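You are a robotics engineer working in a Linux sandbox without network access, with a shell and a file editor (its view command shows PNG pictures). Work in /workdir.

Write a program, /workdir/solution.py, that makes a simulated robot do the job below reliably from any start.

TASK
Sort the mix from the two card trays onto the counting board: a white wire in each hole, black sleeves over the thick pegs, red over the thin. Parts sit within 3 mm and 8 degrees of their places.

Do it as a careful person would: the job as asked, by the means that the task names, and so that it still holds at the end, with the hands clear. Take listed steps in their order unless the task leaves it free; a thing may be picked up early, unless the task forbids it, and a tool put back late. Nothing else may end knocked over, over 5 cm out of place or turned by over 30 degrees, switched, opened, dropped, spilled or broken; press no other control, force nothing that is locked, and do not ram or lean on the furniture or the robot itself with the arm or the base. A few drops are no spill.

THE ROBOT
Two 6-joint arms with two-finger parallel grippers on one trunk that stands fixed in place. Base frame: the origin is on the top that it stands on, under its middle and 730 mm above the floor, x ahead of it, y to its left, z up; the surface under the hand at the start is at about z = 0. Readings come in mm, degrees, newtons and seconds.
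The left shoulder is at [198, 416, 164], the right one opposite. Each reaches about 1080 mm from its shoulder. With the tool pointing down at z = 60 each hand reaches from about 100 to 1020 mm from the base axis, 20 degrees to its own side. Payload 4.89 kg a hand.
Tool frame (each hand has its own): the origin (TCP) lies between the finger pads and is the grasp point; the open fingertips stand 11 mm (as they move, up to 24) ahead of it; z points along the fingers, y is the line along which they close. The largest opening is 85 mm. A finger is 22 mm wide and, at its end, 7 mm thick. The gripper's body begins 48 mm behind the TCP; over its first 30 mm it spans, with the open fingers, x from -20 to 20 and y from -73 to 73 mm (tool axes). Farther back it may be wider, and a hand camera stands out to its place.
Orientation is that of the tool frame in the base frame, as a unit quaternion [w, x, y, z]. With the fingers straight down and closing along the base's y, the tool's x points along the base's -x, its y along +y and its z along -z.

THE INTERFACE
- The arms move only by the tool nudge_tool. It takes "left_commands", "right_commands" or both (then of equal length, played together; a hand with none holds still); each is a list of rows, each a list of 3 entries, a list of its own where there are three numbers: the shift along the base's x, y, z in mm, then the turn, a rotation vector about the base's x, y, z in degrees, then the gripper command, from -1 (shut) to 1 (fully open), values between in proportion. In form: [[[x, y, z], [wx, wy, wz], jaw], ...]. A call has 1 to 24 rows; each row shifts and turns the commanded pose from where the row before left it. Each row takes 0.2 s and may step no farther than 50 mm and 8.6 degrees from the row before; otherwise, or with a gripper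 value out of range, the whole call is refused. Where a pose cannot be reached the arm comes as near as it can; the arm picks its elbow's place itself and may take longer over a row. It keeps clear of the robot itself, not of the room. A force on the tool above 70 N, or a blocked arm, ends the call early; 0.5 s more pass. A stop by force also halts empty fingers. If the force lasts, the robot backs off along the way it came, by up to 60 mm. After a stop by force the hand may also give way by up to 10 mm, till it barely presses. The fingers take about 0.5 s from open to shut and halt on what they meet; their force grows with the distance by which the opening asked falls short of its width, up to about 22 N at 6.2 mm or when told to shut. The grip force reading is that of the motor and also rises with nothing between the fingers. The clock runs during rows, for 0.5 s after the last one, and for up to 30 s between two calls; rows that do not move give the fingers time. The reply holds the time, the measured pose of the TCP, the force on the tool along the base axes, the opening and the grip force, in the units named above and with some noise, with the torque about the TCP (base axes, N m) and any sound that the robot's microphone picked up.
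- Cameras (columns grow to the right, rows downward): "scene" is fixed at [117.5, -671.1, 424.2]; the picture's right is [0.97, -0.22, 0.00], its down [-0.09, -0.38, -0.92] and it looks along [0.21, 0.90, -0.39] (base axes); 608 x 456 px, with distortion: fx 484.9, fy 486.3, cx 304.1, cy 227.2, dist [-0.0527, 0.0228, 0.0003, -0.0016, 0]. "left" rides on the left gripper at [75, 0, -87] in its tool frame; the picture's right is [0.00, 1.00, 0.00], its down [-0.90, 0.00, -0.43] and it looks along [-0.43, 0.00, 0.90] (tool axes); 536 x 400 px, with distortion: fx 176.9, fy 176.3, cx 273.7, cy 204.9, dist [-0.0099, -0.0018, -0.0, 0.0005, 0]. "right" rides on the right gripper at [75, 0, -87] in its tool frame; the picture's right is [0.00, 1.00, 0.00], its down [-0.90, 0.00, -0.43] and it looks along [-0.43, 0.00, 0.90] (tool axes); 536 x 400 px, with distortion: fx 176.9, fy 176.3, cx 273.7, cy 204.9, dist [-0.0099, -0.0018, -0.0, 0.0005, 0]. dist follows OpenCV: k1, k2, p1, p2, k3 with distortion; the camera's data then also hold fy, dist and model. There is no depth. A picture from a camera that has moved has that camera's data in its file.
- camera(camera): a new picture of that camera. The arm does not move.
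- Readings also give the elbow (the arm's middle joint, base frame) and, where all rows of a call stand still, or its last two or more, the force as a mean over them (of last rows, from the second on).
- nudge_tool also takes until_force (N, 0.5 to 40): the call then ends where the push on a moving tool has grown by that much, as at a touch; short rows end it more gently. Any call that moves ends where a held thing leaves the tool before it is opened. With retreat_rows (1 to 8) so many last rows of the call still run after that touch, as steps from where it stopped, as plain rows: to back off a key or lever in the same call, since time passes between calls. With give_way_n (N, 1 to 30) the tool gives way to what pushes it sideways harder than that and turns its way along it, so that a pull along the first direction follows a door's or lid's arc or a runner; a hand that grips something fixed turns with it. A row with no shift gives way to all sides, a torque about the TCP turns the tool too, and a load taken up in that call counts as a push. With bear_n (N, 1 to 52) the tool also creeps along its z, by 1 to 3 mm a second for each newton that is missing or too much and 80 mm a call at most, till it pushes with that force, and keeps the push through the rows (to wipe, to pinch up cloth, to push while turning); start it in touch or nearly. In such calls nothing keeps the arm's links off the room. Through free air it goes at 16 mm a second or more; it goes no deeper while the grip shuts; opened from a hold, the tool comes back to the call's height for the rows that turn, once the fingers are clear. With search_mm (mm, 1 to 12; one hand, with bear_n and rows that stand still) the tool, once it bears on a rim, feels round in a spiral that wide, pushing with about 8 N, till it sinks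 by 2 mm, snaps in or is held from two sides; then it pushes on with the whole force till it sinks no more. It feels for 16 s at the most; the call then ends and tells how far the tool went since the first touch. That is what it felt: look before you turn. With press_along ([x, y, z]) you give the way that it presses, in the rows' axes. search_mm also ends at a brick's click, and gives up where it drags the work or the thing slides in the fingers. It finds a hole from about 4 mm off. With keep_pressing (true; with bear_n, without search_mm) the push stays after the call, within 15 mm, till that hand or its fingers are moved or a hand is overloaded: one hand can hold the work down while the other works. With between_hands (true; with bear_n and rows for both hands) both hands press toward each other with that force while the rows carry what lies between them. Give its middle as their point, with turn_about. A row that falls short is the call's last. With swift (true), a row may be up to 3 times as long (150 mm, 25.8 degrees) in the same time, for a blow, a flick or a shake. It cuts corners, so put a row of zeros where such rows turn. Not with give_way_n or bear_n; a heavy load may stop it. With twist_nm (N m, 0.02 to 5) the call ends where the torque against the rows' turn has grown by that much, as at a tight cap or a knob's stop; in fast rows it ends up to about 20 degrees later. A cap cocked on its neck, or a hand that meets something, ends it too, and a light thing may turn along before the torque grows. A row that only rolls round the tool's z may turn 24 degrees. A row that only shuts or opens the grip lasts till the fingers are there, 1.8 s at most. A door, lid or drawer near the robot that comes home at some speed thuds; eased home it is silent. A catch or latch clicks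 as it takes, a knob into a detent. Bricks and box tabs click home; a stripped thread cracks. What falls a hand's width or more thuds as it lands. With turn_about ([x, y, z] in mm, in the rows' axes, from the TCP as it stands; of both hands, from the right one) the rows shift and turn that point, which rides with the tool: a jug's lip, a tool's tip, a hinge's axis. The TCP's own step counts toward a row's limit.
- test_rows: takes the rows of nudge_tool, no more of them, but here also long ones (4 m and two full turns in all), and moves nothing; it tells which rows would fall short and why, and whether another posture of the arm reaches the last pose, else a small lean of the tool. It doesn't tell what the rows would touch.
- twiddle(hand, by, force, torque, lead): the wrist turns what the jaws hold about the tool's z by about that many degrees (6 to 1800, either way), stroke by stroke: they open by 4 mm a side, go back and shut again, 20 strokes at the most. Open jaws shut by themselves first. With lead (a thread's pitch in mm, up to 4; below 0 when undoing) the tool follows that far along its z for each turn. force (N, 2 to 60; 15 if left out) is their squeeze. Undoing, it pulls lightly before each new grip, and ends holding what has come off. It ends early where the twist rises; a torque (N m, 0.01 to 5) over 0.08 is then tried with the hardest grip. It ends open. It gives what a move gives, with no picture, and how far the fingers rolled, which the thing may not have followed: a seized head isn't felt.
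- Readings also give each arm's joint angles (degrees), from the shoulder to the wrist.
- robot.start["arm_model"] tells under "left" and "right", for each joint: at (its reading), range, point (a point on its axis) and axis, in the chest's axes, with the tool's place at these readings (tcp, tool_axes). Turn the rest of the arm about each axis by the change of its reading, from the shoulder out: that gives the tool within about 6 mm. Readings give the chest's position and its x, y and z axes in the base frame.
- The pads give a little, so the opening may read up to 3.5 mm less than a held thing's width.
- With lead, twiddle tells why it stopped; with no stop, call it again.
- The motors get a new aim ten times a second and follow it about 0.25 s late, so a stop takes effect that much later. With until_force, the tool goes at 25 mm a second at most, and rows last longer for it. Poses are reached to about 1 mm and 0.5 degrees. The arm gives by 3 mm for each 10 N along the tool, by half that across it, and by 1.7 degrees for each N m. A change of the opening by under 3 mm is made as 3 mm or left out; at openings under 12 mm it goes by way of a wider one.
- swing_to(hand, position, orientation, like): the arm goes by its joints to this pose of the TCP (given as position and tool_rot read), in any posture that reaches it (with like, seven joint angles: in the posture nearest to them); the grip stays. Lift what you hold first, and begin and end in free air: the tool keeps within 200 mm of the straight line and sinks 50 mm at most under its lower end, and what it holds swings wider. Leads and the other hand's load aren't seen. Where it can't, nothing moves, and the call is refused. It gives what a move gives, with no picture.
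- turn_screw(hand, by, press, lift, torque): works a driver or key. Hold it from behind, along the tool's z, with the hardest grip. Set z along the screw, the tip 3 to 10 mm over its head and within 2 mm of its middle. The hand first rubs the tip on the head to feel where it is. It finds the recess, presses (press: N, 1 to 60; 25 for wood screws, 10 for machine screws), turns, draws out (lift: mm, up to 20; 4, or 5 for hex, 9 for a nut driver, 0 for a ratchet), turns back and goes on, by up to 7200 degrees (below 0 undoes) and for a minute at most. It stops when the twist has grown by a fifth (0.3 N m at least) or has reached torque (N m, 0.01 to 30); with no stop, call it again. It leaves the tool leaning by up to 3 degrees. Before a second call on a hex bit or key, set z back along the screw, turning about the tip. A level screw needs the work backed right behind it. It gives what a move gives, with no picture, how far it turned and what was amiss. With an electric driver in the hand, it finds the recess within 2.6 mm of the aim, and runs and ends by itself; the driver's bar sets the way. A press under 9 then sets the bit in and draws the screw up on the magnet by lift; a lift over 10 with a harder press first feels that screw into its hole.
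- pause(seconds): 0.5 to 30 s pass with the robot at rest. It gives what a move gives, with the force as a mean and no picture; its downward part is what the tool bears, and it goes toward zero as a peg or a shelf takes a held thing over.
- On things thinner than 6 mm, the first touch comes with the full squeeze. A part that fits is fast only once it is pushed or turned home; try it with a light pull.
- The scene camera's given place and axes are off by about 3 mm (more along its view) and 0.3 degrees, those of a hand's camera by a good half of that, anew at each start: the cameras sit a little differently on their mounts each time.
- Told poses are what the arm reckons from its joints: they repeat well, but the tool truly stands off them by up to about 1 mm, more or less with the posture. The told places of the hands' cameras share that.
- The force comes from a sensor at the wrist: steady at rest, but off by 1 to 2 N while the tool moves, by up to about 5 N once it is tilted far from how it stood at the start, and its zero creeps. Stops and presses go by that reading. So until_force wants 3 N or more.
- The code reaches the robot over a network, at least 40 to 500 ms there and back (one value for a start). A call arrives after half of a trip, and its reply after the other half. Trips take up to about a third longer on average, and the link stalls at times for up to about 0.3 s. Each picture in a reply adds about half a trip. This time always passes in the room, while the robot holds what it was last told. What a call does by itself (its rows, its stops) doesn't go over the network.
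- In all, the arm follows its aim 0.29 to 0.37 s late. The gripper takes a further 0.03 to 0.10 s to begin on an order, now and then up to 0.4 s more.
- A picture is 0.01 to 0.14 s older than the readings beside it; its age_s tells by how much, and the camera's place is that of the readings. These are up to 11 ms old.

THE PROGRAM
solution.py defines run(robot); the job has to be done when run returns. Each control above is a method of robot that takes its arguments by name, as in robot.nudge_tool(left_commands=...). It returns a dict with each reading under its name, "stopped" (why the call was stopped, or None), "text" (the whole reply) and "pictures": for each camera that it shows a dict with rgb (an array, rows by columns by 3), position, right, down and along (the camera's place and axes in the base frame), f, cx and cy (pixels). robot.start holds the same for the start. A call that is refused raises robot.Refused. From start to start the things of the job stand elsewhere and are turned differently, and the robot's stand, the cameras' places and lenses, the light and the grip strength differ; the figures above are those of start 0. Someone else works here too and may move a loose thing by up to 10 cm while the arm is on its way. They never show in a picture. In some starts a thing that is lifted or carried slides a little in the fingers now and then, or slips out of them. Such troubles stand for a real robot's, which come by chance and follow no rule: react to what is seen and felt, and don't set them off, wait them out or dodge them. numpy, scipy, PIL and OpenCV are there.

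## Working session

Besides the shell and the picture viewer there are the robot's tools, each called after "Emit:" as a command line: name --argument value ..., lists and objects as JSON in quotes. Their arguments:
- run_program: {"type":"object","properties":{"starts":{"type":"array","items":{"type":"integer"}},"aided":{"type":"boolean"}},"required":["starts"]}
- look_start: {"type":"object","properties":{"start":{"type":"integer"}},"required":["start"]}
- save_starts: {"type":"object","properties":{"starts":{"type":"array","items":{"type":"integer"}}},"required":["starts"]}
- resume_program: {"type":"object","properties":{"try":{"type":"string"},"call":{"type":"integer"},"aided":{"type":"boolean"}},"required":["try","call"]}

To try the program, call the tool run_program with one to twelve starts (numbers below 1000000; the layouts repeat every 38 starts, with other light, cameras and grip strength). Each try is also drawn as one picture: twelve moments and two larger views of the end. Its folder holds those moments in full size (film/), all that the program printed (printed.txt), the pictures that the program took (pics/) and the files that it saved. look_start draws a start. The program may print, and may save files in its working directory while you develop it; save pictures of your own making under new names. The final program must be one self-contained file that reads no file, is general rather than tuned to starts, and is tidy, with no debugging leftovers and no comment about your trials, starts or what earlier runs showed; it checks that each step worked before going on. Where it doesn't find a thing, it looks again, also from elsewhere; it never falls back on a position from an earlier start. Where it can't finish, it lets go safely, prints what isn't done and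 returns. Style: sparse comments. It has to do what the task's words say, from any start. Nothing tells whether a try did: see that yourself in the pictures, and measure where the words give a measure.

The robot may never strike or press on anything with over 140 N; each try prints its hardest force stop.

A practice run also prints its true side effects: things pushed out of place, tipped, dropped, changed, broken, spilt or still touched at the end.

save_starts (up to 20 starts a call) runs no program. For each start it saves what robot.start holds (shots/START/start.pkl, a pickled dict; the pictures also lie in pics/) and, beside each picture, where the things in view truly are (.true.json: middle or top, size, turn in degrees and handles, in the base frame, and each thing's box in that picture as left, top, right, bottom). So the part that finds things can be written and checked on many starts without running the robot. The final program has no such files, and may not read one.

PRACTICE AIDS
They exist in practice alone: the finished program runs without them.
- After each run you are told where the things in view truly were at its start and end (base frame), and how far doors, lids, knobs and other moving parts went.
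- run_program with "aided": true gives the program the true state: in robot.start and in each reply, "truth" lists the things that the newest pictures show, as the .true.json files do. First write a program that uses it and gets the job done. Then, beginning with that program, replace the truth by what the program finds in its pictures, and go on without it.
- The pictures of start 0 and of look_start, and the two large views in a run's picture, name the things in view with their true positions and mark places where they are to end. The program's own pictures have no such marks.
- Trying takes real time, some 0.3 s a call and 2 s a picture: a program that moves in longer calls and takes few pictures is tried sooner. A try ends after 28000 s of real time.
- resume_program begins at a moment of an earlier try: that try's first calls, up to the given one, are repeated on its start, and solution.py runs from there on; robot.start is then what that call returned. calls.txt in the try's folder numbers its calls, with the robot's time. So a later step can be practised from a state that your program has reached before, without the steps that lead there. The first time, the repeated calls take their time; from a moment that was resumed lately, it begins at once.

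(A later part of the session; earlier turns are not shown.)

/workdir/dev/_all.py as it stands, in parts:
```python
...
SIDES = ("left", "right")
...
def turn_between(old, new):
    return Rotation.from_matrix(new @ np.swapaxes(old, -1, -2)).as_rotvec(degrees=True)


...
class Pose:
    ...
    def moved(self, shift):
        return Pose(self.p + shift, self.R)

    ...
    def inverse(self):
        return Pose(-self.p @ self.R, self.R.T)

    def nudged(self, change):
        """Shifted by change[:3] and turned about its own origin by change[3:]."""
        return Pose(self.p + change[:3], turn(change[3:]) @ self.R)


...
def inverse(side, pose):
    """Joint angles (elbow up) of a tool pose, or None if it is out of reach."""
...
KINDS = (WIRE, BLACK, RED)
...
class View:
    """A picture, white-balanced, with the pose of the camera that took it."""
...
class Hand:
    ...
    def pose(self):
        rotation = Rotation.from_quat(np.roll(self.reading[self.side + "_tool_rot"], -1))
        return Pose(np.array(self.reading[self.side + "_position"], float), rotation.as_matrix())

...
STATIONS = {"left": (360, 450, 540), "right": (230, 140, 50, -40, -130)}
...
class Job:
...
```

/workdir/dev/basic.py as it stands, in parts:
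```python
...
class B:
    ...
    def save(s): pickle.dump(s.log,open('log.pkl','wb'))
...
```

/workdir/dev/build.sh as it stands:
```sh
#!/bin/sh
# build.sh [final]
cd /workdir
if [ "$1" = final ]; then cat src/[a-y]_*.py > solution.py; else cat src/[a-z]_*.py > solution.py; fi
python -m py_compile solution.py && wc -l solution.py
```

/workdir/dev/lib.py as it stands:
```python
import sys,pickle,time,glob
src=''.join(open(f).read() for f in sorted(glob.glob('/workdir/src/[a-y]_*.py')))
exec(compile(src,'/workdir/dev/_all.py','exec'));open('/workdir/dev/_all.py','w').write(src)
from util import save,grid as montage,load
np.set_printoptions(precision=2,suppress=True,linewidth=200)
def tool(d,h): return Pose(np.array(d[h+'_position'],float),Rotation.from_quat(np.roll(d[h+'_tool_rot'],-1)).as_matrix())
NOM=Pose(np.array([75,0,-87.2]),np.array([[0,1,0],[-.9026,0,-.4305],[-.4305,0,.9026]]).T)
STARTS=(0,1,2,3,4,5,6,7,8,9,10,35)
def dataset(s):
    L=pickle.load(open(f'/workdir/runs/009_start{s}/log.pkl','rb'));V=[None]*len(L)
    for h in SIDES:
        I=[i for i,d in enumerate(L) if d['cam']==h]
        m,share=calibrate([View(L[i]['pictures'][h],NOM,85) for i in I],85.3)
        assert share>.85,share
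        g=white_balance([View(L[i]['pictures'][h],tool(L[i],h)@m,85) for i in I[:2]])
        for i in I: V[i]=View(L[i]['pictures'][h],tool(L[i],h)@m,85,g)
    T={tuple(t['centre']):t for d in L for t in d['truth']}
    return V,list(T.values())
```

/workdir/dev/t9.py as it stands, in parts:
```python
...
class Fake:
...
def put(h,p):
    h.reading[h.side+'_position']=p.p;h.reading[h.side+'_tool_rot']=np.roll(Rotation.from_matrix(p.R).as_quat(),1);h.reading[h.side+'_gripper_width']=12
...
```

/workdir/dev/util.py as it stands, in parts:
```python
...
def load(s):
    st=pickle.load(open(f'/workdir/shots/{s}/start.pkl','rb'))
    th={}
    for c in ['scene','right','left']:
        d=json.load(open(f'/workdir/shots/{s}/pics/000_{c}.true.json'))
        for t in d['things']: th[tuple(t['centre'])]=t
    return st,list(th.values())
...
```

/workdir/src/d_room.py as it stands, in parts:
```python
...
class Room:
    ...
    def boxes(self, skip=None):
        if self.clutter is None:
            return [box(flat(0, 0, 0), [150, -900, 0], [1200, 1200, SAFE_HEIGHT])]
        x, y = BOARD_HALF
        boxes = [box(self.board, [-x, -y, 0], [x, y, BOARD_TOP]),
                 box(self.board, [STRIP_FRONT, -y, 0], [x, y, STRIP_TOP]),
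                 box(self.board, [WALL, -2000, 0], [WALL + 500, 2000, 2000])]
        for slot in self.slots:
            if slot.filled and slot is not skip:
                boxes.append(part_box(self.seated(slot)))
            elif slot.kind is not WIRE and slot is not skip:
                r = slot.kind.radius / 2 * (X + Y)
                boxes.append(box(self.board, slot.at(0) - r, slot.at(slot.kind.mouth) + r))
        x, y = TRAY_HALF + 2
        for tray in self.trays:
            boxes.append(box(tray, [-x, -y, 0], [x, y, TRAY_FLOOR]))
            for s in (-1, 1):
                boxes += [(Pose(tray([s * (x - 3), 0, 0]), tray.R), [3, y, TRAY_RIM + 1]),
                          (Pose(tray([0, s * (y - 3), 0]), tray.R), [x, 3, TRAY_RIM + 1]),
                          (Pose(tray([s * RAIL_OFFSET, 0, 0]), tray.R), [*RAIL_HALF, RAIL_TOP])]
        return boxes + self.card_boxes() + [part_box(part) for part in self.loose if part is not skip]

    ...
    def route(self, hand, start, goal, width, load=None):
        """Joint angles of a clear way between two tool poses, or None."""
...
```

```bash
cd /workdir; sed -i 's/\[150, -900, 0\], \[1200, 1200, SAFE_HEIGHT\]/[280, -900, 0], [1200, 1200, SAFE_HEIGHT]/' src/d_room.py; dev/build.sh; cd dev; python - <<'E'
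from t9 import *
for s in range(38):
    st,T=load(s);job=Job(Fake(st));o=[]
    for h in job.hands: put(h,h.pose.moved(max(0,400-h.pose.p[2])*Z))
    for h in job.hands:
        for y in STATIONS[h.side]:
            g=Pose(np.array([345.,y,400]),h.home.R);r=job.room.route(h,h.pose,g,85)
            o.append(len(r) if r is not None else None);put(h,g)
    print(s,o,end='; ')
E
cat /tmp/a.txt /tmp/b.txt
```

```text
1316 solution.py
0 [23, 4, 4, 8, 4, 4, 4, 4]; 1 [23, 4, 4, 8, 4, 4, 4, 4]; 2 [16, 4, 4, 8, 4, 4, 4, 4]; 3 [6, 4, 4, 8, 4, 4, 4, 4]; 4 [23, 4, 4, 9, 4, 4, 4, 4]; 5 [23, 4, 4, 7, 4, 4, 4, 4]; 6 [9, 4, 4, 9, 4, 4, 4, 4]; 7 [23, 4, 4, 9, 4, 4, 4, 4]; 8 [6, 4, 4, 10, 4, 4, 4, 4]; 9 [5, 4, 4, 9, 4, 4, 4, 4]; 10 [22, 4, 4, 8, 4, 4, 4, 4]; 11 [23, 4, 4, 7, 4, 4, 4, 4]; 12 [23, 4, 4, 6, 4, 4, 4, 4]; 13 [22, 4, 4, 6, 4, 4, 4, 4]; 14 [23, 4, 4, 9, 4, 4, 4, 4]; 15 [20, 4, 4, 7, 4, 4, 4, 4]; 16 [22, 4, 4, 8, 4, 4, 4, 4]; 17 [22, 4, 4, 7, 4, 4, 4, 4]; 18 [23, 4, 4, 8, 4, 4, 4, 4]; 19 [6, 4, 4, 9, 4, 4, 4, 4]; 20 [23, 4, 4, 8, 4, 4, 4, 4]; 21 [6, 4, 4, 6, 4, 4, 4, 4]; 22 [22, 4, 4, 11, 4, 4, 4, 4]; 23 [5, 4, 4, 8, 4, 4, 4, 4]; 24 [23, 4, 4, 8, 4, 4, 4, 4]; 25 [22, 4, 4, 10, 4, 4, 4, 4]; 26 [23, 4, 4, 8, 4, 4, 4, 4]; 27 [23, 4, 4, 7, 4, 4, 4, 4]; 28 [23, 4, 4, 7, 4, 4, 4, 4]; 29 [5, 4, 4, 8, 4, 4, 4, 4]; 30 [23, 4, 4, 7, 4, 4, 4, 4]; 31 [18, 4, 4, 6, 4, 4, 4, 4]; 32 [23, 4, 4, 8, 4, 4, 4, 4]; 33 [6, 4, 4, 7, 4, 4, 4, 4]; 34 [23, 4, 4, 7, 4, 4, 4, 4]; 35 [7, 4, 4, 9, 4, 4, 4, 4]; 36 [6, 4, 4, 11, 4, 4, 4, 4]; 37 [23, 4, 4, 8, 4, 4, 4, 4]; 0 2  27
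1 2  25
```

Emit:
run_program --starts '[0]' --aided true

```text
start 0: the program ran to its end; ended at 151 s after 73 calls; force stops 0; side effects: lot wire1 is still touched; picture: runs/012_start0/film.png
truly, at the start (base frame, mm): white wire offcut middle [288.0, 544.0, 13.0], turned -169.0 degrees; black rubber sleeve middle [352.0, 556.0, 10.0], turned -150.0 degrees; red plastic sleeve middle [365.0, 493.0, 8.0], turned -150.0 degrees; white wire offcut middle [296.0, 480.0, 13.0], turned 8.0 degrees; black rubber sleeve middle [374.0, 426.0, 10.0], turned -150.0 degrees; black rubber sleeve middle [227.0, 503.0, 10.0], turned -150.0 degrees; white wire offcut middle [311.0, 416.0, 13.0], turned -170.0 degrees; red plastic sleeve middle [239.0, 426.0, 8.0], turned -150.0 degrees; red plastic sleeve middle [248.0, -78.0, 8.0], turned 7.0 degrees; white wire offcut middle [311.0, -95.0, 13.0], turned 7.0 degrees; black rubber sleeve middle [372.0, -130.0, 10.0], turned 7.0 degrees; black rubber sleeve middle [233.0, -144.0, 10.0], turned 7.0 degrees; white wire offcut middle [300.0, -160.0, 13.0], turned 167.0 degrees; red plastic sleeve middle [356.0, -207.0, 8.0], turned 7.0 degrees; white wire offcut middle [284.0, -220.0, 13.0], turned -10.0 degrees; black rubber sleeve middle [220.0, -211.0, 10.0], turned 7.0 degrees
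truly, at the end (base frame, mm): white wire offcut middle [436.0, 262.0, 86.0], turned -96.0 degrees; black rubber sleeve middle [352.0, 556.0, 10.0], turned -144.0 degrees; red plastic sleeve middle [365.0, 493.0, 8.0], turned -144.0 degrees; white wire offcut middle [296.0, 480.0, 13.0], turned 8.0 degrees; black rubber sleeve middle [374.0, 426.0, 10.0], turned -144.0 degrees; black rubber sleeve middle [227.0, 503.0, 10.0], turned -144.0 degrees; white wire offcut middle [437.0, 221.0, 43.0], turned 20.0 degrees; red plastic sleeve middle [239.0, 426.0, 8.0], turned -144.0 degrees; red plastic sleeve middle [248.0, -78.0, 8.0], turned 7.0 degrees; white wire offcut middle [311.0, -95.0, 13.0], turned 7.0 degrees; black rubber sleeve middle [372.0, -130.0, 10.0], turned 7.0 degrees; black rubber sleeve middle [233.0, -144.0, 10.0], turned 7.0 degrees; white wire offcut middle [300.0, -160.0, 13.0], turned 167.0 degrees; red plastic sleeve middle [356.0, -207.0, 8.0], turned 7.0 degrees; white wire offcut middle [284.0, -220.0, 13.0], turned -10.0 degrees; black rubber sleeve middle [220.0, -211.0, 10.0], turned 7.0 degrees
[20 37s] SURVEY [374.08 200.25   0.  ] 0.1 share=0.72 (array([543.88, 165.21,   0.  ]), 11, np.float64(212.5)) [array([ 75.42,  -0.2 , -85.72]), array([ 76.87,  -0.96, -89.63])]
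[23 41s] SCAN [ 300. -155.    0.] [3, 3, 2] [([300.0, -157.0], -12), ([298.0, 478.0], 9)]
[26 48s] SCAN [298. 478.   0.] [6, 6, 4] [([300.0, -157.0], -12), ([298.0, 478.0], 9)]
[36 69s] PICK l white [309. 415.  13.] az -163 lean 34 hold 23 w 2.4 explained=0.83 error=0.0 truth-est(tool) [ 1.09  0.29 -1.21] tilt 90
[51 103s]   PLACE azimuth=20 share=0.89 height=2 miss=[0.85 0.41] touched=False depth=13.96 y 21.0 board [ 0.41 -0.36 -0.14] truth [437. 221.  43.] tilt 0
[62 130s] PICK l white [287. 543.  13.] az -157 lean 34 hold 23 w 2.4 explained=0.85 error=0.0 truth-est(tool) [ 1.04 -0.15 -0.81] tilt 90
[72 150s]   PLACE azimuth=-95 share=0.79 height=2 miss=[ 0.7  -0.01] touched=True depth=3.42 y 63.0 board [-0.37 -0.64  0.36] truth [436. 262.  61.] tilt 0
the white wire didn't go in
Traceback (most recent call last):
  File "solution.py", line 1191, in work
    self.place(grasp.hand, self.pick(grasp))
    ~~~~~~~~~~^^^^^^^^^^^^^^^^^^^^^^^^^^^^^^
  File "solution.py", line 1269, in wrapped
    try: return fn(self, *a, **k)
                ~~^^^^^^^^^^^^^^^
  File "solution.py", line 1164, in place
    raise Setback(f"the {kind.name} didn't go in")
<run_path>.Setback: the white wire didn't go in

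During handling of the above exception, another exception occurred:

Traceback (most recent call last):
  File "solution.py", line 1312, in run
    try: _run(_Spy(robot))
         ~~~~^^^^^^^^^^^^^
  File "solution.py", line 1200, in run
    job.work()
    ~~~~~~~~^^
  File "solution.py", line 1195, in work
    self.recover(grasp.hand)
    ~~~~~~~~~~~~^^^^^^^^^^^^
  File "solution.py", line 1174, in recover
    raise RuntimeError("recover with load")
RuntimeError: recover with load

real 66 cpu 12
```

```bash
cd /workdir/dev; cat > calls.py <<'E'
from lib import *
L,V=pickle.load(open(sys.argv[1]+'/log.pkl','rb'))
prev={}
for i,(n,kw,o,st) in enumerate(L):
    if n in('nudge_tool','start','pause'):
        if kw and n=='nudge_tool' and int(sys.argv[2])<=i<=int(sys.argv[3]):
            h='left' if 'left_commands' in kw else 'right';r=kw[h+'_commands'];a,b=tool(prev,h),tool(o,h)
            print(i,st[0][0][:5],st[0][1],h[0],len(r),'cmd',np.sum([x[0] for x in r],0),'moved',b.p-a.p,'rot',np.sum([x[1] for x in r],0),turn_between(a.R,b.R),'p',b.p,'F',o[h+'_force'],'w',o[h+'_gripper_width'],f"{o['t']-prev['t']:.1f}s",(o['stopped'] or '')[:60])
        prev=o
E
python calls.py ../runs/012_start0 27 75; cat /tmp/a.txt /tmp/b.txt
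```

```text
27 pick 1103 l 24 cmd [ -28.73  -57.25 -186.12] moved [ -28.2  -57.7 -186.6] rot [ 43.06  44.7  170.55] [ -49.58   -7.16 -171.82] p [324.  420.5  73.7] F [0.5, -0.7, -0.4] w 10.8 8.9s 
28 pick 1103 l 3 cmd [-3.85 -3.03 -6.73] moved [-3.6 -2.3 -6.1] rot [4.21 2.02 6.11] [3.72 2.18 6.37] p [320.4 418.2  67.6] F [0.8, -0.7, 0.0] w 10.8 1.6s 
31 pick 1111 l 1 cmd [-1.72 -0.61 -6.15] moved [-2.  -1.1 -6.3] rot [ 0.22 -0.05 -0.17] [ 0.55  0.01 -0.18] p [318.4 417.1  61.3] F [0.4, -0.6, -0.2] w 10.8 2.3s 
32 pick 1113 l 6 cmd [  0.28   0.49 -22.85] moved [  0.1   0.6 -22.6] rot [-0.33 -0.06  0.01] [0. 0. 0.] p [318.5 417.7  38.7] F [0.1, -0.9, -0.2] w 10.8 2.4s 
33 pick 1123 l 4 cmd [ 0.18 -0.11 -3.25] moved [ 0.  -0.2 -3.4] rot [-0.33 -0.06  0.01] [-0.61 -0.41 -0.52] p [318.5 417.5  35.3] F [0.2, -0.5, 0.3] w 10.8 1.8s 
34 pick 1125 l 3 cmd [0 0 0] moved [0.  0.1 0. ] rot [0 0 0] [0. 0. 0.] p [318.5 417.6  35.3] F [0.3, -0.3, -0.2] w 2.4 1.7s 
35 pick 1131 l 7 cmd [ 0.  0. 40.] moved [-0.1  0.  40.4] rot [0. 0. 0.] [0. 0. 0.] p [318.4 417.6  75.7] F [0.4, -0.4, -1.0] w 2.4 2.5s 
37 place 1143 l 24 cmd [108.42 -56.15  22.78] moved [108.4 -56.4  22.9] rot [ -20.71   -2.27 -158.73] [ -36.84   18.57 -153.99] p [426.8 361.2  98.6] F [-1.3, -0.4, 0.0] w 2.4 7.1s 
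38 place 1143 l 24 cmd [  -5.99 -142.91   69.22] moved [  -5.8 -142.3   68.7] rot [  73.24   23.03 -148.84] [  73.     55.79 -138.91] p [421.  218.9 167.3] F [-1.4, 1.2, -0.9] w 2.4 5.8s 
39 place 1143 l 4 cmd [ -4.53  -4.78 -65.55] moved [ -4.4  -4.8 -64.9] rot [ 4.78  0.31 -4.56] [ 4.58  0.1  -4.42] p [416.6 214.1 102.4] F [-0.8, 1.1, -0.8] w 2.4 1.8s 
40 place 1144 l 6 cmd [ -0.31  -0.35 -15.25] moved [  0.    0.1 -15.5] rot [ 0.34  0.06 -0.11] [ 0.56  0.41 -0.45] p [416.6 214.2  86.9] F [-0.9, 1.2, -0.1] w 2.4 2.2s 
42 place 1154 l 2 cmd [ 0.03 -0.86 -6.89] moved [-0.2 -1.4 -7.6] rot [-0.23 -0.35  0.4 ] [-0.11 -0.6   0.41] p [416.4 212.8  79.3] F [-1.0, 1.4, -1.0] w 2.4 2.1s 
43 place 1154 l 2 cmd [ 0.25  0.55 -1.79] moved [ 0.   0.2 -1.4] rot [-0.11  0.24 -0.02] [-0.6   0.15  0.09] p [416.4 213.   77.9] F [-1.3, 1.1, -0.3] w 2.4 1.4s 
44 place 1154 l 2 cmd [ 0.26  0.35 -1.89] moved [ 0.3  1.  -2. ] rot [ 0.49  0.09 -0.1 ] [ 0.61  0.37 -0.03] p [416.7 214.   75.9] F [-1.4, 1.4, -0.5] w 2.4 1.4s 
45 place 1154 l 2 cmd [-0.04 -0.64 -0.39] moved [-0.5 -1.1 -0.4] rot [-0.12 -0.28 -0.07] [-0.01 -0.52 -0.06] p [416.2 212.9  75.5] F [-1.1, 0.9, -0.8] w 2.4 1.4s 
46 place 1154 l 2 cmd [ 0.46  0.46 -0.49] moved [1.4 0.9 0.4] rot [-0.11  0.24 -0.02] [0. 0. 0.] p [417.6 213.8  75.9] F [-1.3, 0.3, -0.6] w 2.4 1.4s 
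47 place 1159 l 10 cmd [-0.9  -0.43 -5.89] moved [-1.3 -0.6 -6.7] rot [-0.11  0.24 -0.02] [-0.47  0.59 -0.07] p [416.3 213.2  69.2] F [-1.0, 0.9, -0.6] w 2.4 3.0s 
48 place 1161 l 9 cmd [ 0.47  0.21 -9.86] moved [  0.3  -0.1 -10.2] rot [ 0.36 -0.35  0.05] [ 0.39 -0.45  0.16] p [416.6 213.1  59. ] F [-1.0, 0.9, -0.4] w 2.4 2.8s 
49 place 1165 l 3 cmd [0 0 0] moved [-0.1  0.  -0.1] rot [0 0 0] [0. 0. 0.] p [416.5 213.1  58.9] F [-1.1, 1.2, -0.3] w 10.8 1.8s 
50 place 1167 l 6 cmd [-45.03 -16.61  30.  ] moved [-44.2 -15.8  30. ] rot [0. 0. 0.] [0. 0. 0.] p [372.3 197.3  88.9] F [-0.6, 1.0, -1.2] w 10.8 2.2s 
52 pick 1103 l 24 cmd [ 61.71 198.94   9.55] moved [ 61.3 198.5   9.7] rot [-63.97 -28.45 128.25] [-67.5  -47.23 119.93] p [433.6 395.8  98.6] F [-1.2, -1.2, 0.5] w 10.8 7.5s 
53 pick 1103 l 24 cmd [-125.83  148.12   30.43] moved [-125.9  148.    31. ] rot [ 14.43 -13.99 181.46] [ -41.93   39.13 -169.08] p [307.7 543.8 129.6] F [0.1, -0.7, -0.5] w 10.8 5.8s 
54 pick 1103 l 7 cmd [-12.24   3.43 -61.43] moved [-12.2   4.  -61.5] rot [ 3.51  3.41 15.02] [ 3.32  3.4  14.99] p [295.5 547.8  68.1] F [0.3, -0.6, -0.6] w 10.8 2.5s 
57 pick 1111 l 1 cmd [ 0.7  -0.53 -6.65] moved [ 0.8 -0.7 -7.1] rot [0.07 0.18 0.09] [-0.02  0.11 -0.01] p [296.3 547.1  61. ] F [0.6, 0.3, -0.3] w 10.8 2.2s 
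58 pick 1113 l 6 cmd [ -0.1    0.17 -22.55] moved [  0.3   0.5 -22.1] rot [0.1  0.07 0.1 ] [ 0.02 -0.11  0.01] p [296.6 547.6  38.9] F [0.4, -0.6, -0.7] w 10.8 2.2s 
59 pick 1123 l 4 cmd [-0.4  -0.33 -3.45] moved [-0.3 -0.7 -4.6] rot [0.07 0.18 0.09] [0.17 0.55 0.52] p [296.3 546.9  34.3] F [0.4, -0.1, -0.6] w 10.8 1.8s 
60 pick 1125 l 3 cmd [0 0 0] moved [0. 0. 0.] rot [0 0 0] [0. 0. 0.] p [296.3 546.9  34.3] F [0.7, 0.1, -0.5] w 2.4 1.9s 
61 pick 1131 l 7 cmd [ 0.  0. 40.] moved [ 0.  -0.5 40.7] rot [0. 0. 0.] [-0.02  0.11 -0.01] p [296.3 546.4  75. ] F [0.2, -0.2, -0.7] w 2.4 2.4s 
63 place 1143 l 19 cmd [ 142.48 -262.03   27.25] moved [ 142.6 -262.2   27.6] rot [-74.93 -88.1  -76.  ] [-60.53 -85.38 -89.86] p [438.9 284.2 102.6] F [0.8, 1.6, -1.4] w 2.4 6.0s 
64 place 1144 l 6 cmd [ -0.12   0.17 -15.35] moved [ -0.8   0.5 -16.1] rot [ 0.09  0.28 -0.38] [ 0.02  0.56 -0.66] p [438.1 284.7  86.5] F [1.5, 1.7, -1.2] w 2.4 2.2s 
66 place 1154 l 2 cmd [ 0.21 -0.95 -5.9 ] moved [ 0.8 -1.4 -5.3] rot [ 0.07 -0.29  0.34] [-0.17 -0.43  0.04] p [438.9 283.3  81.2] F [1.3, 1.5, -1.0] w 2.4 2.1s 
67 place 1154 l 2 cmd [-0.57  0.44 -3.1 ] moved [-0.9  0.3 -3.1] rot [0.24 0.14 0.3 ] [ 0.5  -0.15  0.62] p [438.  283.6  78.1] F [1.2, 1.5, -1.2] w 2.4 1.5s 
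68 place 1154 l 2 cmd [ 0.34  0.14 -1.5 ] moved [ 0.3  1.  -1.9] rot [-0.27  0.29 -0.33] [-0.34  0.66 -0.16] p [438.3 284.6  76.2] F [1.3, 1.8, -0.9] w 2.4 1.5s 
69 place 1154 l 2 cmd [ 0.04 -0.86 -0.1 ] moved [-0.3 -1.  -0.1] rot [ 0.07 -0.37 -0.17] [-0.09 -0.51 -0.46] p [438.  283.6  76.1] F [1.4, 1.7, -1.3] w 2.4 1.3s 
70 place 1154 l 2 cmd [ 0.35  0.14 -0.5 ] moved [ 1.4 -0.1  0. ] rot [0.16 0.14 0.29] [0.45 0.28 0.39] p [439.4 283.5  76.1] F [1.4, 1.3, -1.3] w 2.4 1.4s 
71 place 1159 l 10 cmd [-1.01  0.24 -5.5 ] moved [-1.5  0.  -5.6] rot [-0.29 -0.14 -0.1 ] [-0.47  0.13  0.03] p [437.9 283.5  70.5] F [1.2, 1.3, -1.4] w 2.4 3.1s 
72 place 1161 l 9 cmd [  0.57   0.22 -10.52] moved [ 0.  -0.1 -0.4] rot [ 0.18 -0.26 -0.13] [-0.   -0.08 -0.14] p [437.9 283.4  70.1] F [1.2, 1.2, -1.1] w 2.4 1.5s stopped in row 3 (left hand): the force on the tool changed 
73 recov 1172 l 1 cmd [ 0.  0. 25.] moved [ 0.2  0.1 24.9] rot [0. 0. 0.] [ 0.22 -0.09 -0.14] p [438.1 283.5  95. ] F [1.5, 1.5, -1.7] w 2.4 1.1s 
0 2  27
2 2  27
4 2  28
6 2 w[142, -206]NOROUTE2 b[254, -150]NOROUTE2 b[118, -118]NONE r[154, -60]NOROUTE2 r[214, -217]NOROUTE2 44
8 2  24
1 2  25
3 2  25
5 2  31
7 2  27
9 2  32
11 2  27
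```

```bash
cd /workdir/dev; cat > track.py <<'E'
from lib import *
L,V=pickle.load(open(sys.argv[1]+'/log.pkl','rb'))
C={h:tool(L[0][2],h) for h in SIDES};pq={}
for i,(n,kw,o,st) in enumerate(L):
    if n=='nudge_tool':
        h='left' if 'left_commands' in kw else 'right'
        for r in kw[h+'_commands']: C[h]=C[h].nudged(np.r_[r[0],r[1]])
        m=tool(o,h);qc,qm=np.degrees(inverse(h,C[h])),np.degrees(inverse(h,m))
        if int(sys.argv[2])<=i<=int(sys.argv[3]): print(i,h[0],'err p',m.p-C[h].p,'rot',turn_between(C[h].R,m.R),'dq',qm-qc,'step',qc-pq.get(h,qc))
        pq[h]=qc
        if o['stopped']: C[h]=m
E
python track.py ../runs/012_start0 1 71
```

```text
1 l err p [-0.2  0.   0.6] rot [0.11 0.   0.  ] dq [-0.02 -0.07  0.01  0.06  0.   -0.02] step [0. 0. 0. 0. 0. 0.]
2 r err p [-0.3 -0.3  0. ] rot [ 0.11 -0.11  0.  ] dq [-0.02 -0.17  0.27  0.25 -0.03 -0.02] step [0. 0. 0. 0. 0. 0.]
3 l err p [-0.9  0.6 -0.1] rot [ 0.  0. -0.] dq [-0.18 -0.15  0.08 -0.07  0.   -0.18] step [ 72.95 -32.76  23.94  -8.83   0.    72.95]
5 l err p [-0.5  0.7 -0.2] rot [ 0. -0. -0.] dq [-0.19 -0.07  0.06 -0.01  0.   -0.19] step [-18.15  -0.59   0.2   -0.39   0.   -18.15]
7 l err p [-1.   0.7 -0.3] rot [ 0. -0. -0.] dq [-0.25 -0.11  0.1  -0.01  0.   -0.25] step [-14.68   3.29  -1.47   1.82   0.   -14.68]
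9 r err p [0.2 0.3 0. ] rot [-0.   -0.11  0.  ] dq [ 0.03  0.03 -0.02  0.07  0.09  0.03] step [ 20.3   16.19 -23.45  -7.36  -0.07  20.3 ]
11 r err p [ 0.  -0.2 -0.2] rot [-0.   -0.23  0.  ] dq [ 0.06 -0.11  0.21  0.25  0.18  0.06] step [ -4.76 -14.02  20.57   6.47  -0.09  -4.76]
13 r err p [ 0.3 -0.   0. ] rot [ 0.23  0.11 -0.  ] dq [-0.13 -0.06  0.09  0.11 -0.24 -0.13] step [ -6.08 -11.43  13.97   2.44  -0.07  -6.08]
15 r err p [ 0.2 -0.2  0. ] rot [-0.    0.11  0.  ] dq [-0.07  0.04 -0.06 -0.11 -0.07 -0.07] step [ -7.7  -10.53  10.77   0.36   0.41  -7.7 ]
17 r err p [ 0.6  0.2 -0.3] rot [0.11 0.23 0.  ] dq [-0.14  0.13 -0.09 -0.12 -0.2  -0.14] step [-10.57  -9.68   8.02  -1.51  -0.2  -10.57]
19 l err p [-1.   0.6 -0.4] rot [ 0. -0. -0.] dq [-0.24 -0.12  0.12 -0.    0.   -0.24] step [0. 0. 0. 0. 0. 0.]
20 r err p [ 0.6  0.3 -0.4] rot [0.11 0.23 0.  ] dq [-0.13  0.13 -0.08 -0.1  -0.2  -0.13] step [0. 0. 0. 0. 0. 0.]
21 l err p [-0.1  1.  -0.4] rot [ 0. -0. -0.] dq [-0.15  0.03  0.05  0.07  0.   -0.15] step [ 0.06  0.86 -3.49 -2.63  0.    0.06]
22 r err p [-0.02  0.15  0.  ] rot [-0.    0.11  0.  ] dq [-0.01  0.06 -0.07 -0.11 -0.04 -0.01] step [-4.1  -1.46 21.59 20.19  0.14 -4.11]
24 r err p [ 0.38  0.15 -0.5 ] rot [-0.   -0.23  0.  ] dq [ 0.05 -0.1   0.18  0.31  0.03  0.05] step [-13.71 -15.2  -15.03 -30.28  -0.18 -13.71]
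25 l err p [-0.88  0.78  0.1 ] rot [ 0. -0.  0.] dq [-0.25 -0.13  0.04 -0.09  0.   -0.25] step [10.53 -4.77 25.93 21.16  0.   10.53]
27 l err p [-0.35  0.34 -0.38] rot [ 0.26 -0.1   0.01] dq [ 0.04 -0.09  0.15  0.24  0.14  0.15] step [ 14.81  30.59   7.29   5.99   7.4  197.92]
28 l err p [-0.1   1.07  0.25] rot [-0.22  0.05  0.27] dq [-0.35  0.   -0.05 -0.15 -0.11 -0.17] step [0.62 1.27 0.3  0.25 0.31 8.25]
31 l err p [-0.38  0.58  0.1 ] rot [0.1  0.11 0.26] dq [-0.12  0.01 -0.01 -0.09  0.04  0.19] step [0.15 0.49 0.74 1.35 0.17 0.09]
32 l err p [-0.56  0.69  0.36] rot [0.43 0.18 0.25] dq [ 0.03 -0.03 -0.01 -0.1   0.23  0.5 ] step [-0.23  3.13  1.53  4.63 -0.15 -0.37]
33 l err p [-0.75  0.6   0.21] rot [ 0.15 -0.17 -0.28] dq [ 0.01 -0.24  0.2   0.2   0.21 -0.19] step [-0.15  0.46  0.19  0.63 -0.19 -0.3 ]
34 l err p [-0.75  0.7   0.21] rot [ 0.15 -0.17 -0.28] dq [-0.01 -0.24  0.2   0.2   0.21 -0.21] step [0. 0. 0. 0. 0. 0.]
35 l err p [-0.85  0.7   0.61] rot [ 0.15 -0.17 -0.28] dq [-0.01 -0.32  0.17  0.1   0.22 -0.21] step [ 0.   -5.31 -2.8  -8.11  0.    0.  ]
37 l err p [-0.86  0.45  0.73] rot [-0.    0.03 -0.15] dq [-0.07 -0.25  0.11 -0.07 -0.01 -0.23] step [  26.17   -0.88    3.43   36.54   16.37 -141.27]
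38 l err p [-0.67  1.07  0.21] rot [0.2 0.1 0.1] dq [-0.01 -0.19  0.06 -0.31  0.14 -0.01] step [  29.13    6.65   11.13   56.67   17.35 -162.24]
39 l err p [-0.54  1.05  0.86] rot [-0.01 -0.14  0.23] dq [ 0.01 -0.13  0.09 -0.04  0.21  0.18] step [ 1.23 17.44  2.36 21.36  0.74 -6.71]
40 l err p [-0.23  1.49  0.61] rot [ 0.22  0.21 -0.12] dq [-0.24 -0.31  0.19 -0.14 -0.19 -0.42] step [ 0.16  4.03 -0.07  3.83  0.22 -0.16]
42 l err p [-0.46  0.95 -0.09] rot [ 0.33 -0.03 -0.1 ] dq [-0.01  0.18  0.1   0.37  0.14 -0.38] step [ 0.3   2.05 -0.26  1.74  0.47  0.7 ]
43 l err p [-0.71  0.6   0.3 ] rot [-0.16 -0.12 -0.  ] dq [-0.05  0.02  0.19  0.39 -0.08  0.01] step [-0.23  0.18  0.06  0.14 -0.33 -0.04]
44 l err p [-0.66  1.25  0.2 ] rot [-0.04  0.16  0.07] dq [-0.16 -0.26  0.2  -0.19 -0.15  0.02] step [ 0.04  0.55 -0.1   0.36  0.22 -0.38]
45 l err p [-1.12  0.8   0.19] rot [ 0.07 -0.08  0.09] dq [0.08 0.02 0.15 0.14 0.19 0.07] step [ 0.1   0.41 -0.02  0.7   0.06 -0.02]
46 l err p [-0.19  1.24  1.09] rot [ 0.19 -0.32  0.1 ] dq [ 0.01  0.14  0.08  0.5   0.33 -0.18] step [-0.23 -0.15  0.05 -0.21 -0.34 -0.05]
47 l err p [-0.59  1.07  0.28] rot [-0.17  0.04  0.05] dq [-0.16 -0.15  0.22  0.11 -0.19  0.03] step [ 0.06  1.19 -0.    0.89 -0.15  0.24]
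48 l err p [-0.76  0.76 -0.06] rot [-0.14 -0.06  0.16] dq [-0.01  0.03  0.14  0.14  0.04  0.22] step [ 0.16  3.06 -0.36  2.94  0.51 -0.22]
49 l err p [-0.86  0.76 -0.16] rot [-0.14 -0.06  0.16] dq [0.   0.05 0.14 0.16 0.05 0.24] step [0. 0. 0. 0. 0. 0.]
50 l err p [-0.02  1.57 -0.16] rot [-0.14 -0.06  0.16] dq [-0.2   0.08  0.18  0.4  -0.07 -0.  ] step [  8.04 -10.55   2.37 -14.57   4.95   9.  ]
52 l err p [-0.43  1.12 -0.01] rot [-0.17  0.2   0.02] dq [-0.28 -0.14  0.02 -0.16 -0.2  -0.28] step [-39.41 -22.91 -12.23 -64.98 -15.68 131.57]
53 l err p [-0.49  1.    0.56] rot [ 0.26 -0.16 -0.04] dq [-0.11 -0.24  0.11  0.19  0.14 -0.09] step [-45.25  -5.43 -11.85 -51.28 -18.11 150.08]
54 l err p [-0.46  1.57  0.49] rot [ 0.08 -0.13 -0.09] dq [-0.2  -0.12  0.02  0.1   0.12 -0.27] step [-3.78  6.76  4.97  8.91 -1.5  12.5 ]
57 l err p [-0.36  1.4   0.04] rot [-0.02 -0.2  -0.18] dq [-0.21 -0.09  0.06  0.19  0.08 -0.42] step [0.2  0.98 0.34 1.18 0.   0.35]
58 l err p [0.03 1.73 0.49] rot [-0.09 -0.38 -0.27] dq [-0.26 -0.18  0.04  0.2  -0.   -0.65] step [0.   3.04 1.46 4.49 0.05 0.15]
59 l err p [ 0.13  1.36 -0.66] rot [ 0.   -0.01  0.16] dq [-0.18  0.18 -0.07  0.13  0.01 -0.02] step [0.06 0.52 0.21 0.6  0.07 0.23]
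60 l err p [ 0.13  1.36 -0.66] rot [ 0.   -0.01  0.16] dq [-0.18  0.18 -0.07  0.13  0.01 -0.02] step [0. 0. 0. 0. 0. 0.]
61 l err p [0.13 0.86 0.04] rot [-0.02  0.1   0.15] dq [-0.1   0.14 -0.13 -0.09  0.02  0.08] step [ 0.   -5.24 -2.69 -7.94  0.    0.  ]
63 l err p [0.25 0.69 0.4 ] rot [ 0.02 -0.14  0.41] dq [-0.21 -0.24  0.23  0.24 -0.16  0.17] step [  17.22    3.89    1.38   -1.51  -56.1  -121.31]
64 l err p [-0.43  1.02 -0.35] rot [-0.05  0.15  0.13] dq [-0.19  0.03  0.04 -0.12  0.06 -0.05] step [ 0.16  2.31  0.59  2.66  0.31 -0.05]
66 l err p [0.16 0.57 0.25] rot [-0.29  0.01 -0.17] dq [-0.1   0.19 -0.22 -0.52 -0.02 -0.51] step [ 0.02  0.61  0.7   1.81 -0.28  0.31]
67 l err p [-0.16  0.43  0.25] rot [-0.02 -0.29  0.16] dq [-0.17 -0.19  0.22  0.17 -0.11 -0.15] step [-0.09  0.21  0.39  0.9   0.08  0.46]
68 l err p [-0.2   1.29 -0.16] rot [-0.08  0.08  0.33] dq [-0.29 -0.05  0.13 -0.02 -0.05  0.01] step [ 0.07  0.6  -0.35 -0.39  0.09 -0.36]
69 l err p [-0.55  1.14 -0.16] rot [-0.24 -0.06  0.04] dq [-0.29  0.05  0.04 -0.3  -0.03 -0.48] step [ 0.12 -0.07  0.11  0.29 -0.06 -0.15]
70 l err p [0.51 0.9  0.34] rot [0.04 0.07 0.14] dq [-0.1  -0.03 -0.07 -0.07  0.03  0.11] step [-0.   -0.02  0.12  0.38 -0.02  0.49]
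71 l err p [0.02 0.67 0.24] rot [-0.14  0.34  0.27] dq [-0.15  0.04 -0.05 -0.26 -0.04  0.16] step [-0.19  0.83  0.37  0.78 -0.07 -0.59]
```

```bash
cd /workdir/dev; cat > views.py <<'E'
from lib import *
def views(run):
    L,V=pickle.load(open(f'/workdir/runs/{run}/log.pkl','rb'));out=[]
    for m in V:
        pic=L[m['call']][2]['pictures'][m['side']];T=Pose(*m['tool'])
        v=View(pic,T@Pose(*m['mount']),m['width'],m['balance']);v.meta=m;v.tool=T;v.truth=L[m['call']][2].get('truth');out.append(v)
    return L,out
KIND={k.name:k for k in KINDS}
def crop(v,centre,half,k,marks=()):
    c=np.round(centre).astype(int);im=np.clip(v.rgb,0,255).astype(np.uint8)
    im=cv2.getRectSubPix(im,(2*half[0]+1,2*half[1]+1),(float(c[0]),float(c[1])));im=cv2.resize(im,None,fx=k,fy=k,interpolation=cv2.INTER_CUBIC)
    for pts,col in marks:
        for p in np.atleast_2d(pts): cv2.circle(im,tuple(np.round((p-c+half+.5)*k-.5).astype(int).tolist()),1,col,-1)
    cv2.putText(im,str(v.meta['call']),(3,14),0,.5,(0,255,255),1)
    return im
E
python - <<'E'
from views import *
L,V=views('012_start0')
ims=[]
for v in V:
    m=v.meta;print(m['call'],m['fn'],m['line'])
    if m['call'] in (41,65,51,36):
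        ims.append(crop(v,np.array([273,205]),np.array([70,55]),4))
save('a',np.vstack([np.hstack(ims[:2]),np.hstack(ims[2:])]))
E
```

```text
23 look_down 969
26 look_down 969
29 pick 1104
36 pick 1132
41 place 1145
51 place 1168
55 pick 1104
62 pick 1132
65 place 1145
```

View /workdir/v/a.png

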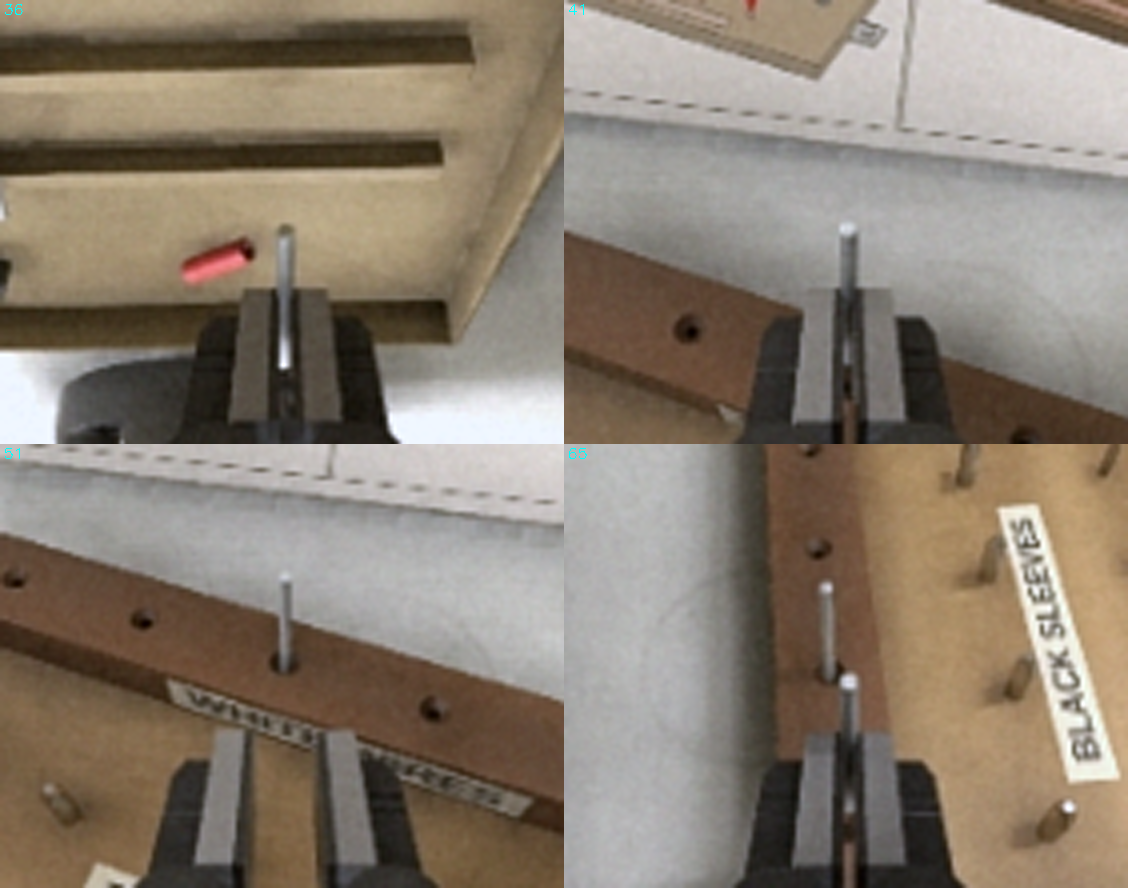

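```bash
cd /workdir/dev; cat > track.py <<'E'
from lib import *
L,V=pickle.load(open(sys.argv[1]+'/log.pkl','rb'))
C={h:tool(L[0][2],h) for h in SIDES};pq={};pm={}
for i,(n,kw,o,st) in enumerate(L):
    if n=='nudge_tool':
        h='left' if 'left_commands' in kw else 'right'
        for r in kw[h+'_commands']: C[h]=C[h].nudged(np.r_[r[0],r[1]])
        m=tool(o,h);qc=np.degrees(inverse(h,C[h]));qm=np.delete(o[h+'_joint angles'],2)
        if int(sys.argv[2])<=i<=int(sys.argv[3]): print(i,h[0],'err p',m.p-C[h].p,'dq',qm-qc,'cmd',qc-pq.get(h,qc),'moved',qm-pm.get(h,qm))
        pq[h]=qc;pm[h]=qm
        if o['stopped']: C[h]=m
E
python track.py ../runs/012_start0 27 71
```

```text
27 l err p [-0.35  0.34 -0.38] dq [ 0.03 -0.11  0.11  0.19  0.2   0.02] cmd [ 14.81  30.59   7.29   5.99   7.4  197.92] moved [ 15.1  30.6   7.4   6.3   7.6 198.2]
28 l err p [-0.1   1.07  0.25] dq [-0.29  0.11 -0.09 -0.16 -0.01 -0.13] cmd [0.62 1.27 0.3  0.25 0.31 8.25] moved [ 0.3  1.5  0.1 -0.1  0.1  8.1]
31 l err p [-0.38  0.58  0.1 ] dq [-0.14 -0.08  0.07 -0.02  0.03  0.19] cmd [0.15 0.49 0.74 1.35 0.17 0.09] moved [0.3 0.3 0.9 1.5 0.2 0.4]
32 l err p [-0.56  0.69  0.36] dq [-0.   -0.1   0.04 -0.05  0.18  0.46] cmd [-0.23  3.13  1.53  4.63 -0.15 -0.37] moved [-0.1  3.1  1.5  4.6  0.  -0.1]
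33 l err p [-0.75  0.6   0.21] dq [-0.05 -0.27  0.15  0.22  0.17 -0.24] cmd [-0.15  0.46  0.19  0.63 -0.19 -0.3 ] moved [-0.2  0.3  0.3  0.9 -0.2 -1. ]
34 l err p [-0.75  0.7   0.21] dq [-0.05 -0.27  0.25  0.22  0.17 -0.24] cmd [0. 0. 0. 0. 0. 0.] moved [0.  0.  0.1 0.  0.  0. ]
35 l err p [-0.85  0.7   0.61] dq [-0.05 -0.25  0.25  0.13  0.17 -0.24] cmd [ 0.   -5.31 -2.8  -8.11  0.    0.  ] moved [ 0.  -5.3 -2.8 -8.2  0.   0. ]
37 l err p [-0.86  0.45  0.73] dq [-0.01 -0.27  0.12 -0.01  0.   -0.17] cmd [  26.17   -0.88    3.43   36.54   16.37 -141.27] moved [  26.2   -0.9    3.3   36.4   16.2 -141.2]
38 l err p [-0.67  1.07  0.21] dq [-0.04 -0.23  0.08 -0.18  0.15 -0.04] cmd [  29.13    6.65   11.13   56.67   17.35 -162.24] moved [  29.1    6.7   11.1   56.5   17.5 -162.1]
39 l err p [-0.54  1.05  0.86] dq [ 0.03 -0.06  0.12  0.15  0.2   0.18] cmd [ 1.23 17.44  2.36 21.36  0.74 -6.71] moved [ 1.3 17.6  2.4 21.7  0.8 -6.5]
40 l err p [-0.23  1.49  0.61] dq [-0.23 -0.29  0.2   0.03 -0.22 -0.46] cmd [ 0.16  4.03 -0.07  3.83  0.22 -0.16] moved [-0.1  3.8  0.   3.7 -0.2 -0.8]
42 l err p [-0.46  0.95 -0.09] dq [-0.03  0.06  0.15  0.18  0.12 -0.26] cmd [ 0.3   2.05 -0.26  1.74  0.47  0.7 ] moved [ 0.5  2.4 -0.3  1.9  0.8  0.9]
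43 l err p [-0.71  0.6   0.3 ] dq [-0.1   0.08  0.19  0.44 -0.05 -0.11] cmd [-0.23  0.18  0.06  0.14 -0.33 -0.04] moved [-0.3  0.2  0.1  0.4 -0.5  0.1]
44 l err p [-0.66  1.25  0.2 ] dq [-0.14 -0.28  0.19 -0.22 -0.08 -0.03] cmd [ 0.04  0.55 -0.1   0.36  0.22 -0.38] moved [ 0.   0.2 -0.1 -0.3  0.2 -0.3]
45 l err p [-1.12  0.8   0.19] dq [ 0.06 -0.09  0.12 -0.02  0.16  0.19] cmd [ 0.1   0.41 -0.02  0.7   0.06 -0.02] moved [ 0.3  0.6 -0.1  0.9  0.3  0.2]
46 l err p [-0.19  1.24  1.09] dq [-0.01  0.06  0.07  0.38  0.3  -0.06] cmd [-0.23 -0.15  0.05 -0.21 -0.34 -0.05] moved [-0.3  0.   0.   0.2 -0.2 -0.3]
47 l err p [-0.59  1.07  0.28] dq [-0.06 -0.13  0.17 -0.11 -0.06  0.2 ] cmd [ 0.06  1.19 -0.    0.89 -0.15  0.24] moved [ 0.   1.   0.1  0.4 -0.5  0.5]
48 l err p [-0.76  0.76 -0.06] dq [-0.02  0.1   0.14  0.35  0.03  0.12] cmd [ 0.16  3.06 -0.36  2.94  0.51 -0.22] moved [ 0.2  3.3 -0.4  3.4  0.6 -0.3]
49 l err p [-0.86  0.76 -0.16] dq [-0.02  0.1   0.14  0.35  0.03  0.12] cmd [0. 0. 0. 0. 0. 0.] moved [0. 0. 0. 0. 0. 0.]
50 l err p [-0.02  1.57 -0.16] dq [-0.17  0.15  0.17  0.62 -0.12 -0.08] cmd [  8.04 -10.55   2.37 -14.57   4.95   9.  ] moved [  7.9 -10.5   2.4 -14.3   4.8   8.8]
52 l err p [-0.43  1.12 -0.01] dq [-0.26 -0.13 -0.01 -0.2  -0.13 -0.25] cmd [-39.41 -22.91 -12.23 -64.98 -15.68 131.57] moved [-39.5 -23.2 -12.4 -65.8 -15.7 131.4]
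53 l err p [-0.49  1.    0.56] dq [-0.1  -0.2   0.14  0.18  0.08 -0.13] cmd [-45.25  -5.43 -11.85 -51.28 -18.11 150.08] moved [-45.1  -5.5 -11.7 -50.9 -17.9 150.2]
54 l err p [-0.46  1.57  0.49] dq [-0.13 -0.06 -0.03  0.07  0.18 -0.13] cmd [-3.78  6.76  4.97  8.91 -1.5  12.5 ] moved [-3.8  6.9  4.8  8.8 -1.4 12.5]
57 l err p [-0.36  1.4   0.04] dq [-0.23 -0.15  0.03  0.19  0.08 -0.37] cmd [0.2  0.98 0.34 1.18 0.   0.35] moved [ 0.1  0.9  0.4  1.3 -0.1  0.1]
58 l err p [0.03 1.73 0.49] dq [-0.23 -0.09 -0.03  0.2   0.03 -0.52] cmd [0.   3.04 1.46 4.49 0.05 0.15] moved [0.  3.1 1.4 4.5 0.  0. ]
59 l err p [ 0.13  1.36 -0.66] dq [-0.19  0.19 -0.14  0.09 -0.04  0.05] cmd [0.06 0.52 0.21 0.6  0.07 0.23] moved [0.1 0.8 0.1 0.5 0.  0.8]
60 l err p [ 0.13  1.36 -0.66] dq [-0.19  0.19 -0.14  0.09 -0.04  0.05] cmd [0. 0. 0. 0. 0. 0.] moved [0. 0. 0. 0. 0. 0.]
61 l err p [0.13 0.86 0.04] dq [-0.09  0.14 -0.14 -0.07 -0.04  0.05] cmd [ 0.   -5.24 -2.69 -7.94  0.    0.  ] moved [ 0.1 -5.3 -2.7 -8.1  0.   0. ]
63 l err p [0.25 0.69 0.4 ] dq [-0.21 -0.15  0.17  0.04 -0.15  0.06] cmd [  17.22    3.89    1.38   -1.51  -56.1  -121.31] moved [  17.1    3.6    1.7   -1.4  -56.2 -121.3]
64 l err p [-0.43  1.02 -0.35] dq [-0.17  0.04  0.08 -0.12  0.04  0.01] cmd [ 0.16  2.31  0.59  2.66  0.31 -0.05] moved [ 0.2  2.5  0.5  2.5  0.5 -0.1]
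66 l err p [0.16 0.57 0.25] dq [-0.08  0.23 -0.22 -0.53  0.03 -0.5 ] cmd [ 0.02  0.61  0.7   1.81 -0.28  0.31] moved [ 0.1  0.8  0.4  1.4 -0.3 -0.2]
67 l err p [-0.16  0.43  0.25] dq [-0.1  -0.17  0.09  0.07 -0.06 -0.26] cmd [-0.09  0.21  0.39  0.9   0.08  0.46] moved [-0.1 -0.2  0.7  1.5  0.   0.7]
68 l err p [-0.2   1.29 -0.16] dq [-0.36 -0.08  0.15  0.06 -0.05 -0.  ] cmd [ 0.07  0.6  -0.35 -0.39  0.09 -0.36] moved [-0.2  0.7 -0.3 -0.4  0.1 -0.1]
69 l err p [-0.55  1.14 -0.16] dq [-0.29  0.09  0.04 -0.33 -0.08 -0.55] cmd [ 0.12 -0.07  0.11  0.29 -0.06 -0.15] moved [ 0.2  0.1  0.  -0.1 -0.1 -0.7]
70 l err p [0.51 0.9  0.34] dq [-0.08 -0.09 -0.08 -0.01  0.03  0.06] cmd [-0.   -0.02  0.12  0.38 -0.02  0.49] moved [ 0.2 -0.2  0.   0.7  0.1  1.1]
71 l err p [0.02 0.67 0.24] dq [-0.09  0.08 -0.04 -0.29 -0.    0.15] cmd [-0.19  0.83  0.37  0.78 -0.07 -0.59] moved [-0.2  1.   0.4  0.5 -0.1 -0.5]
```

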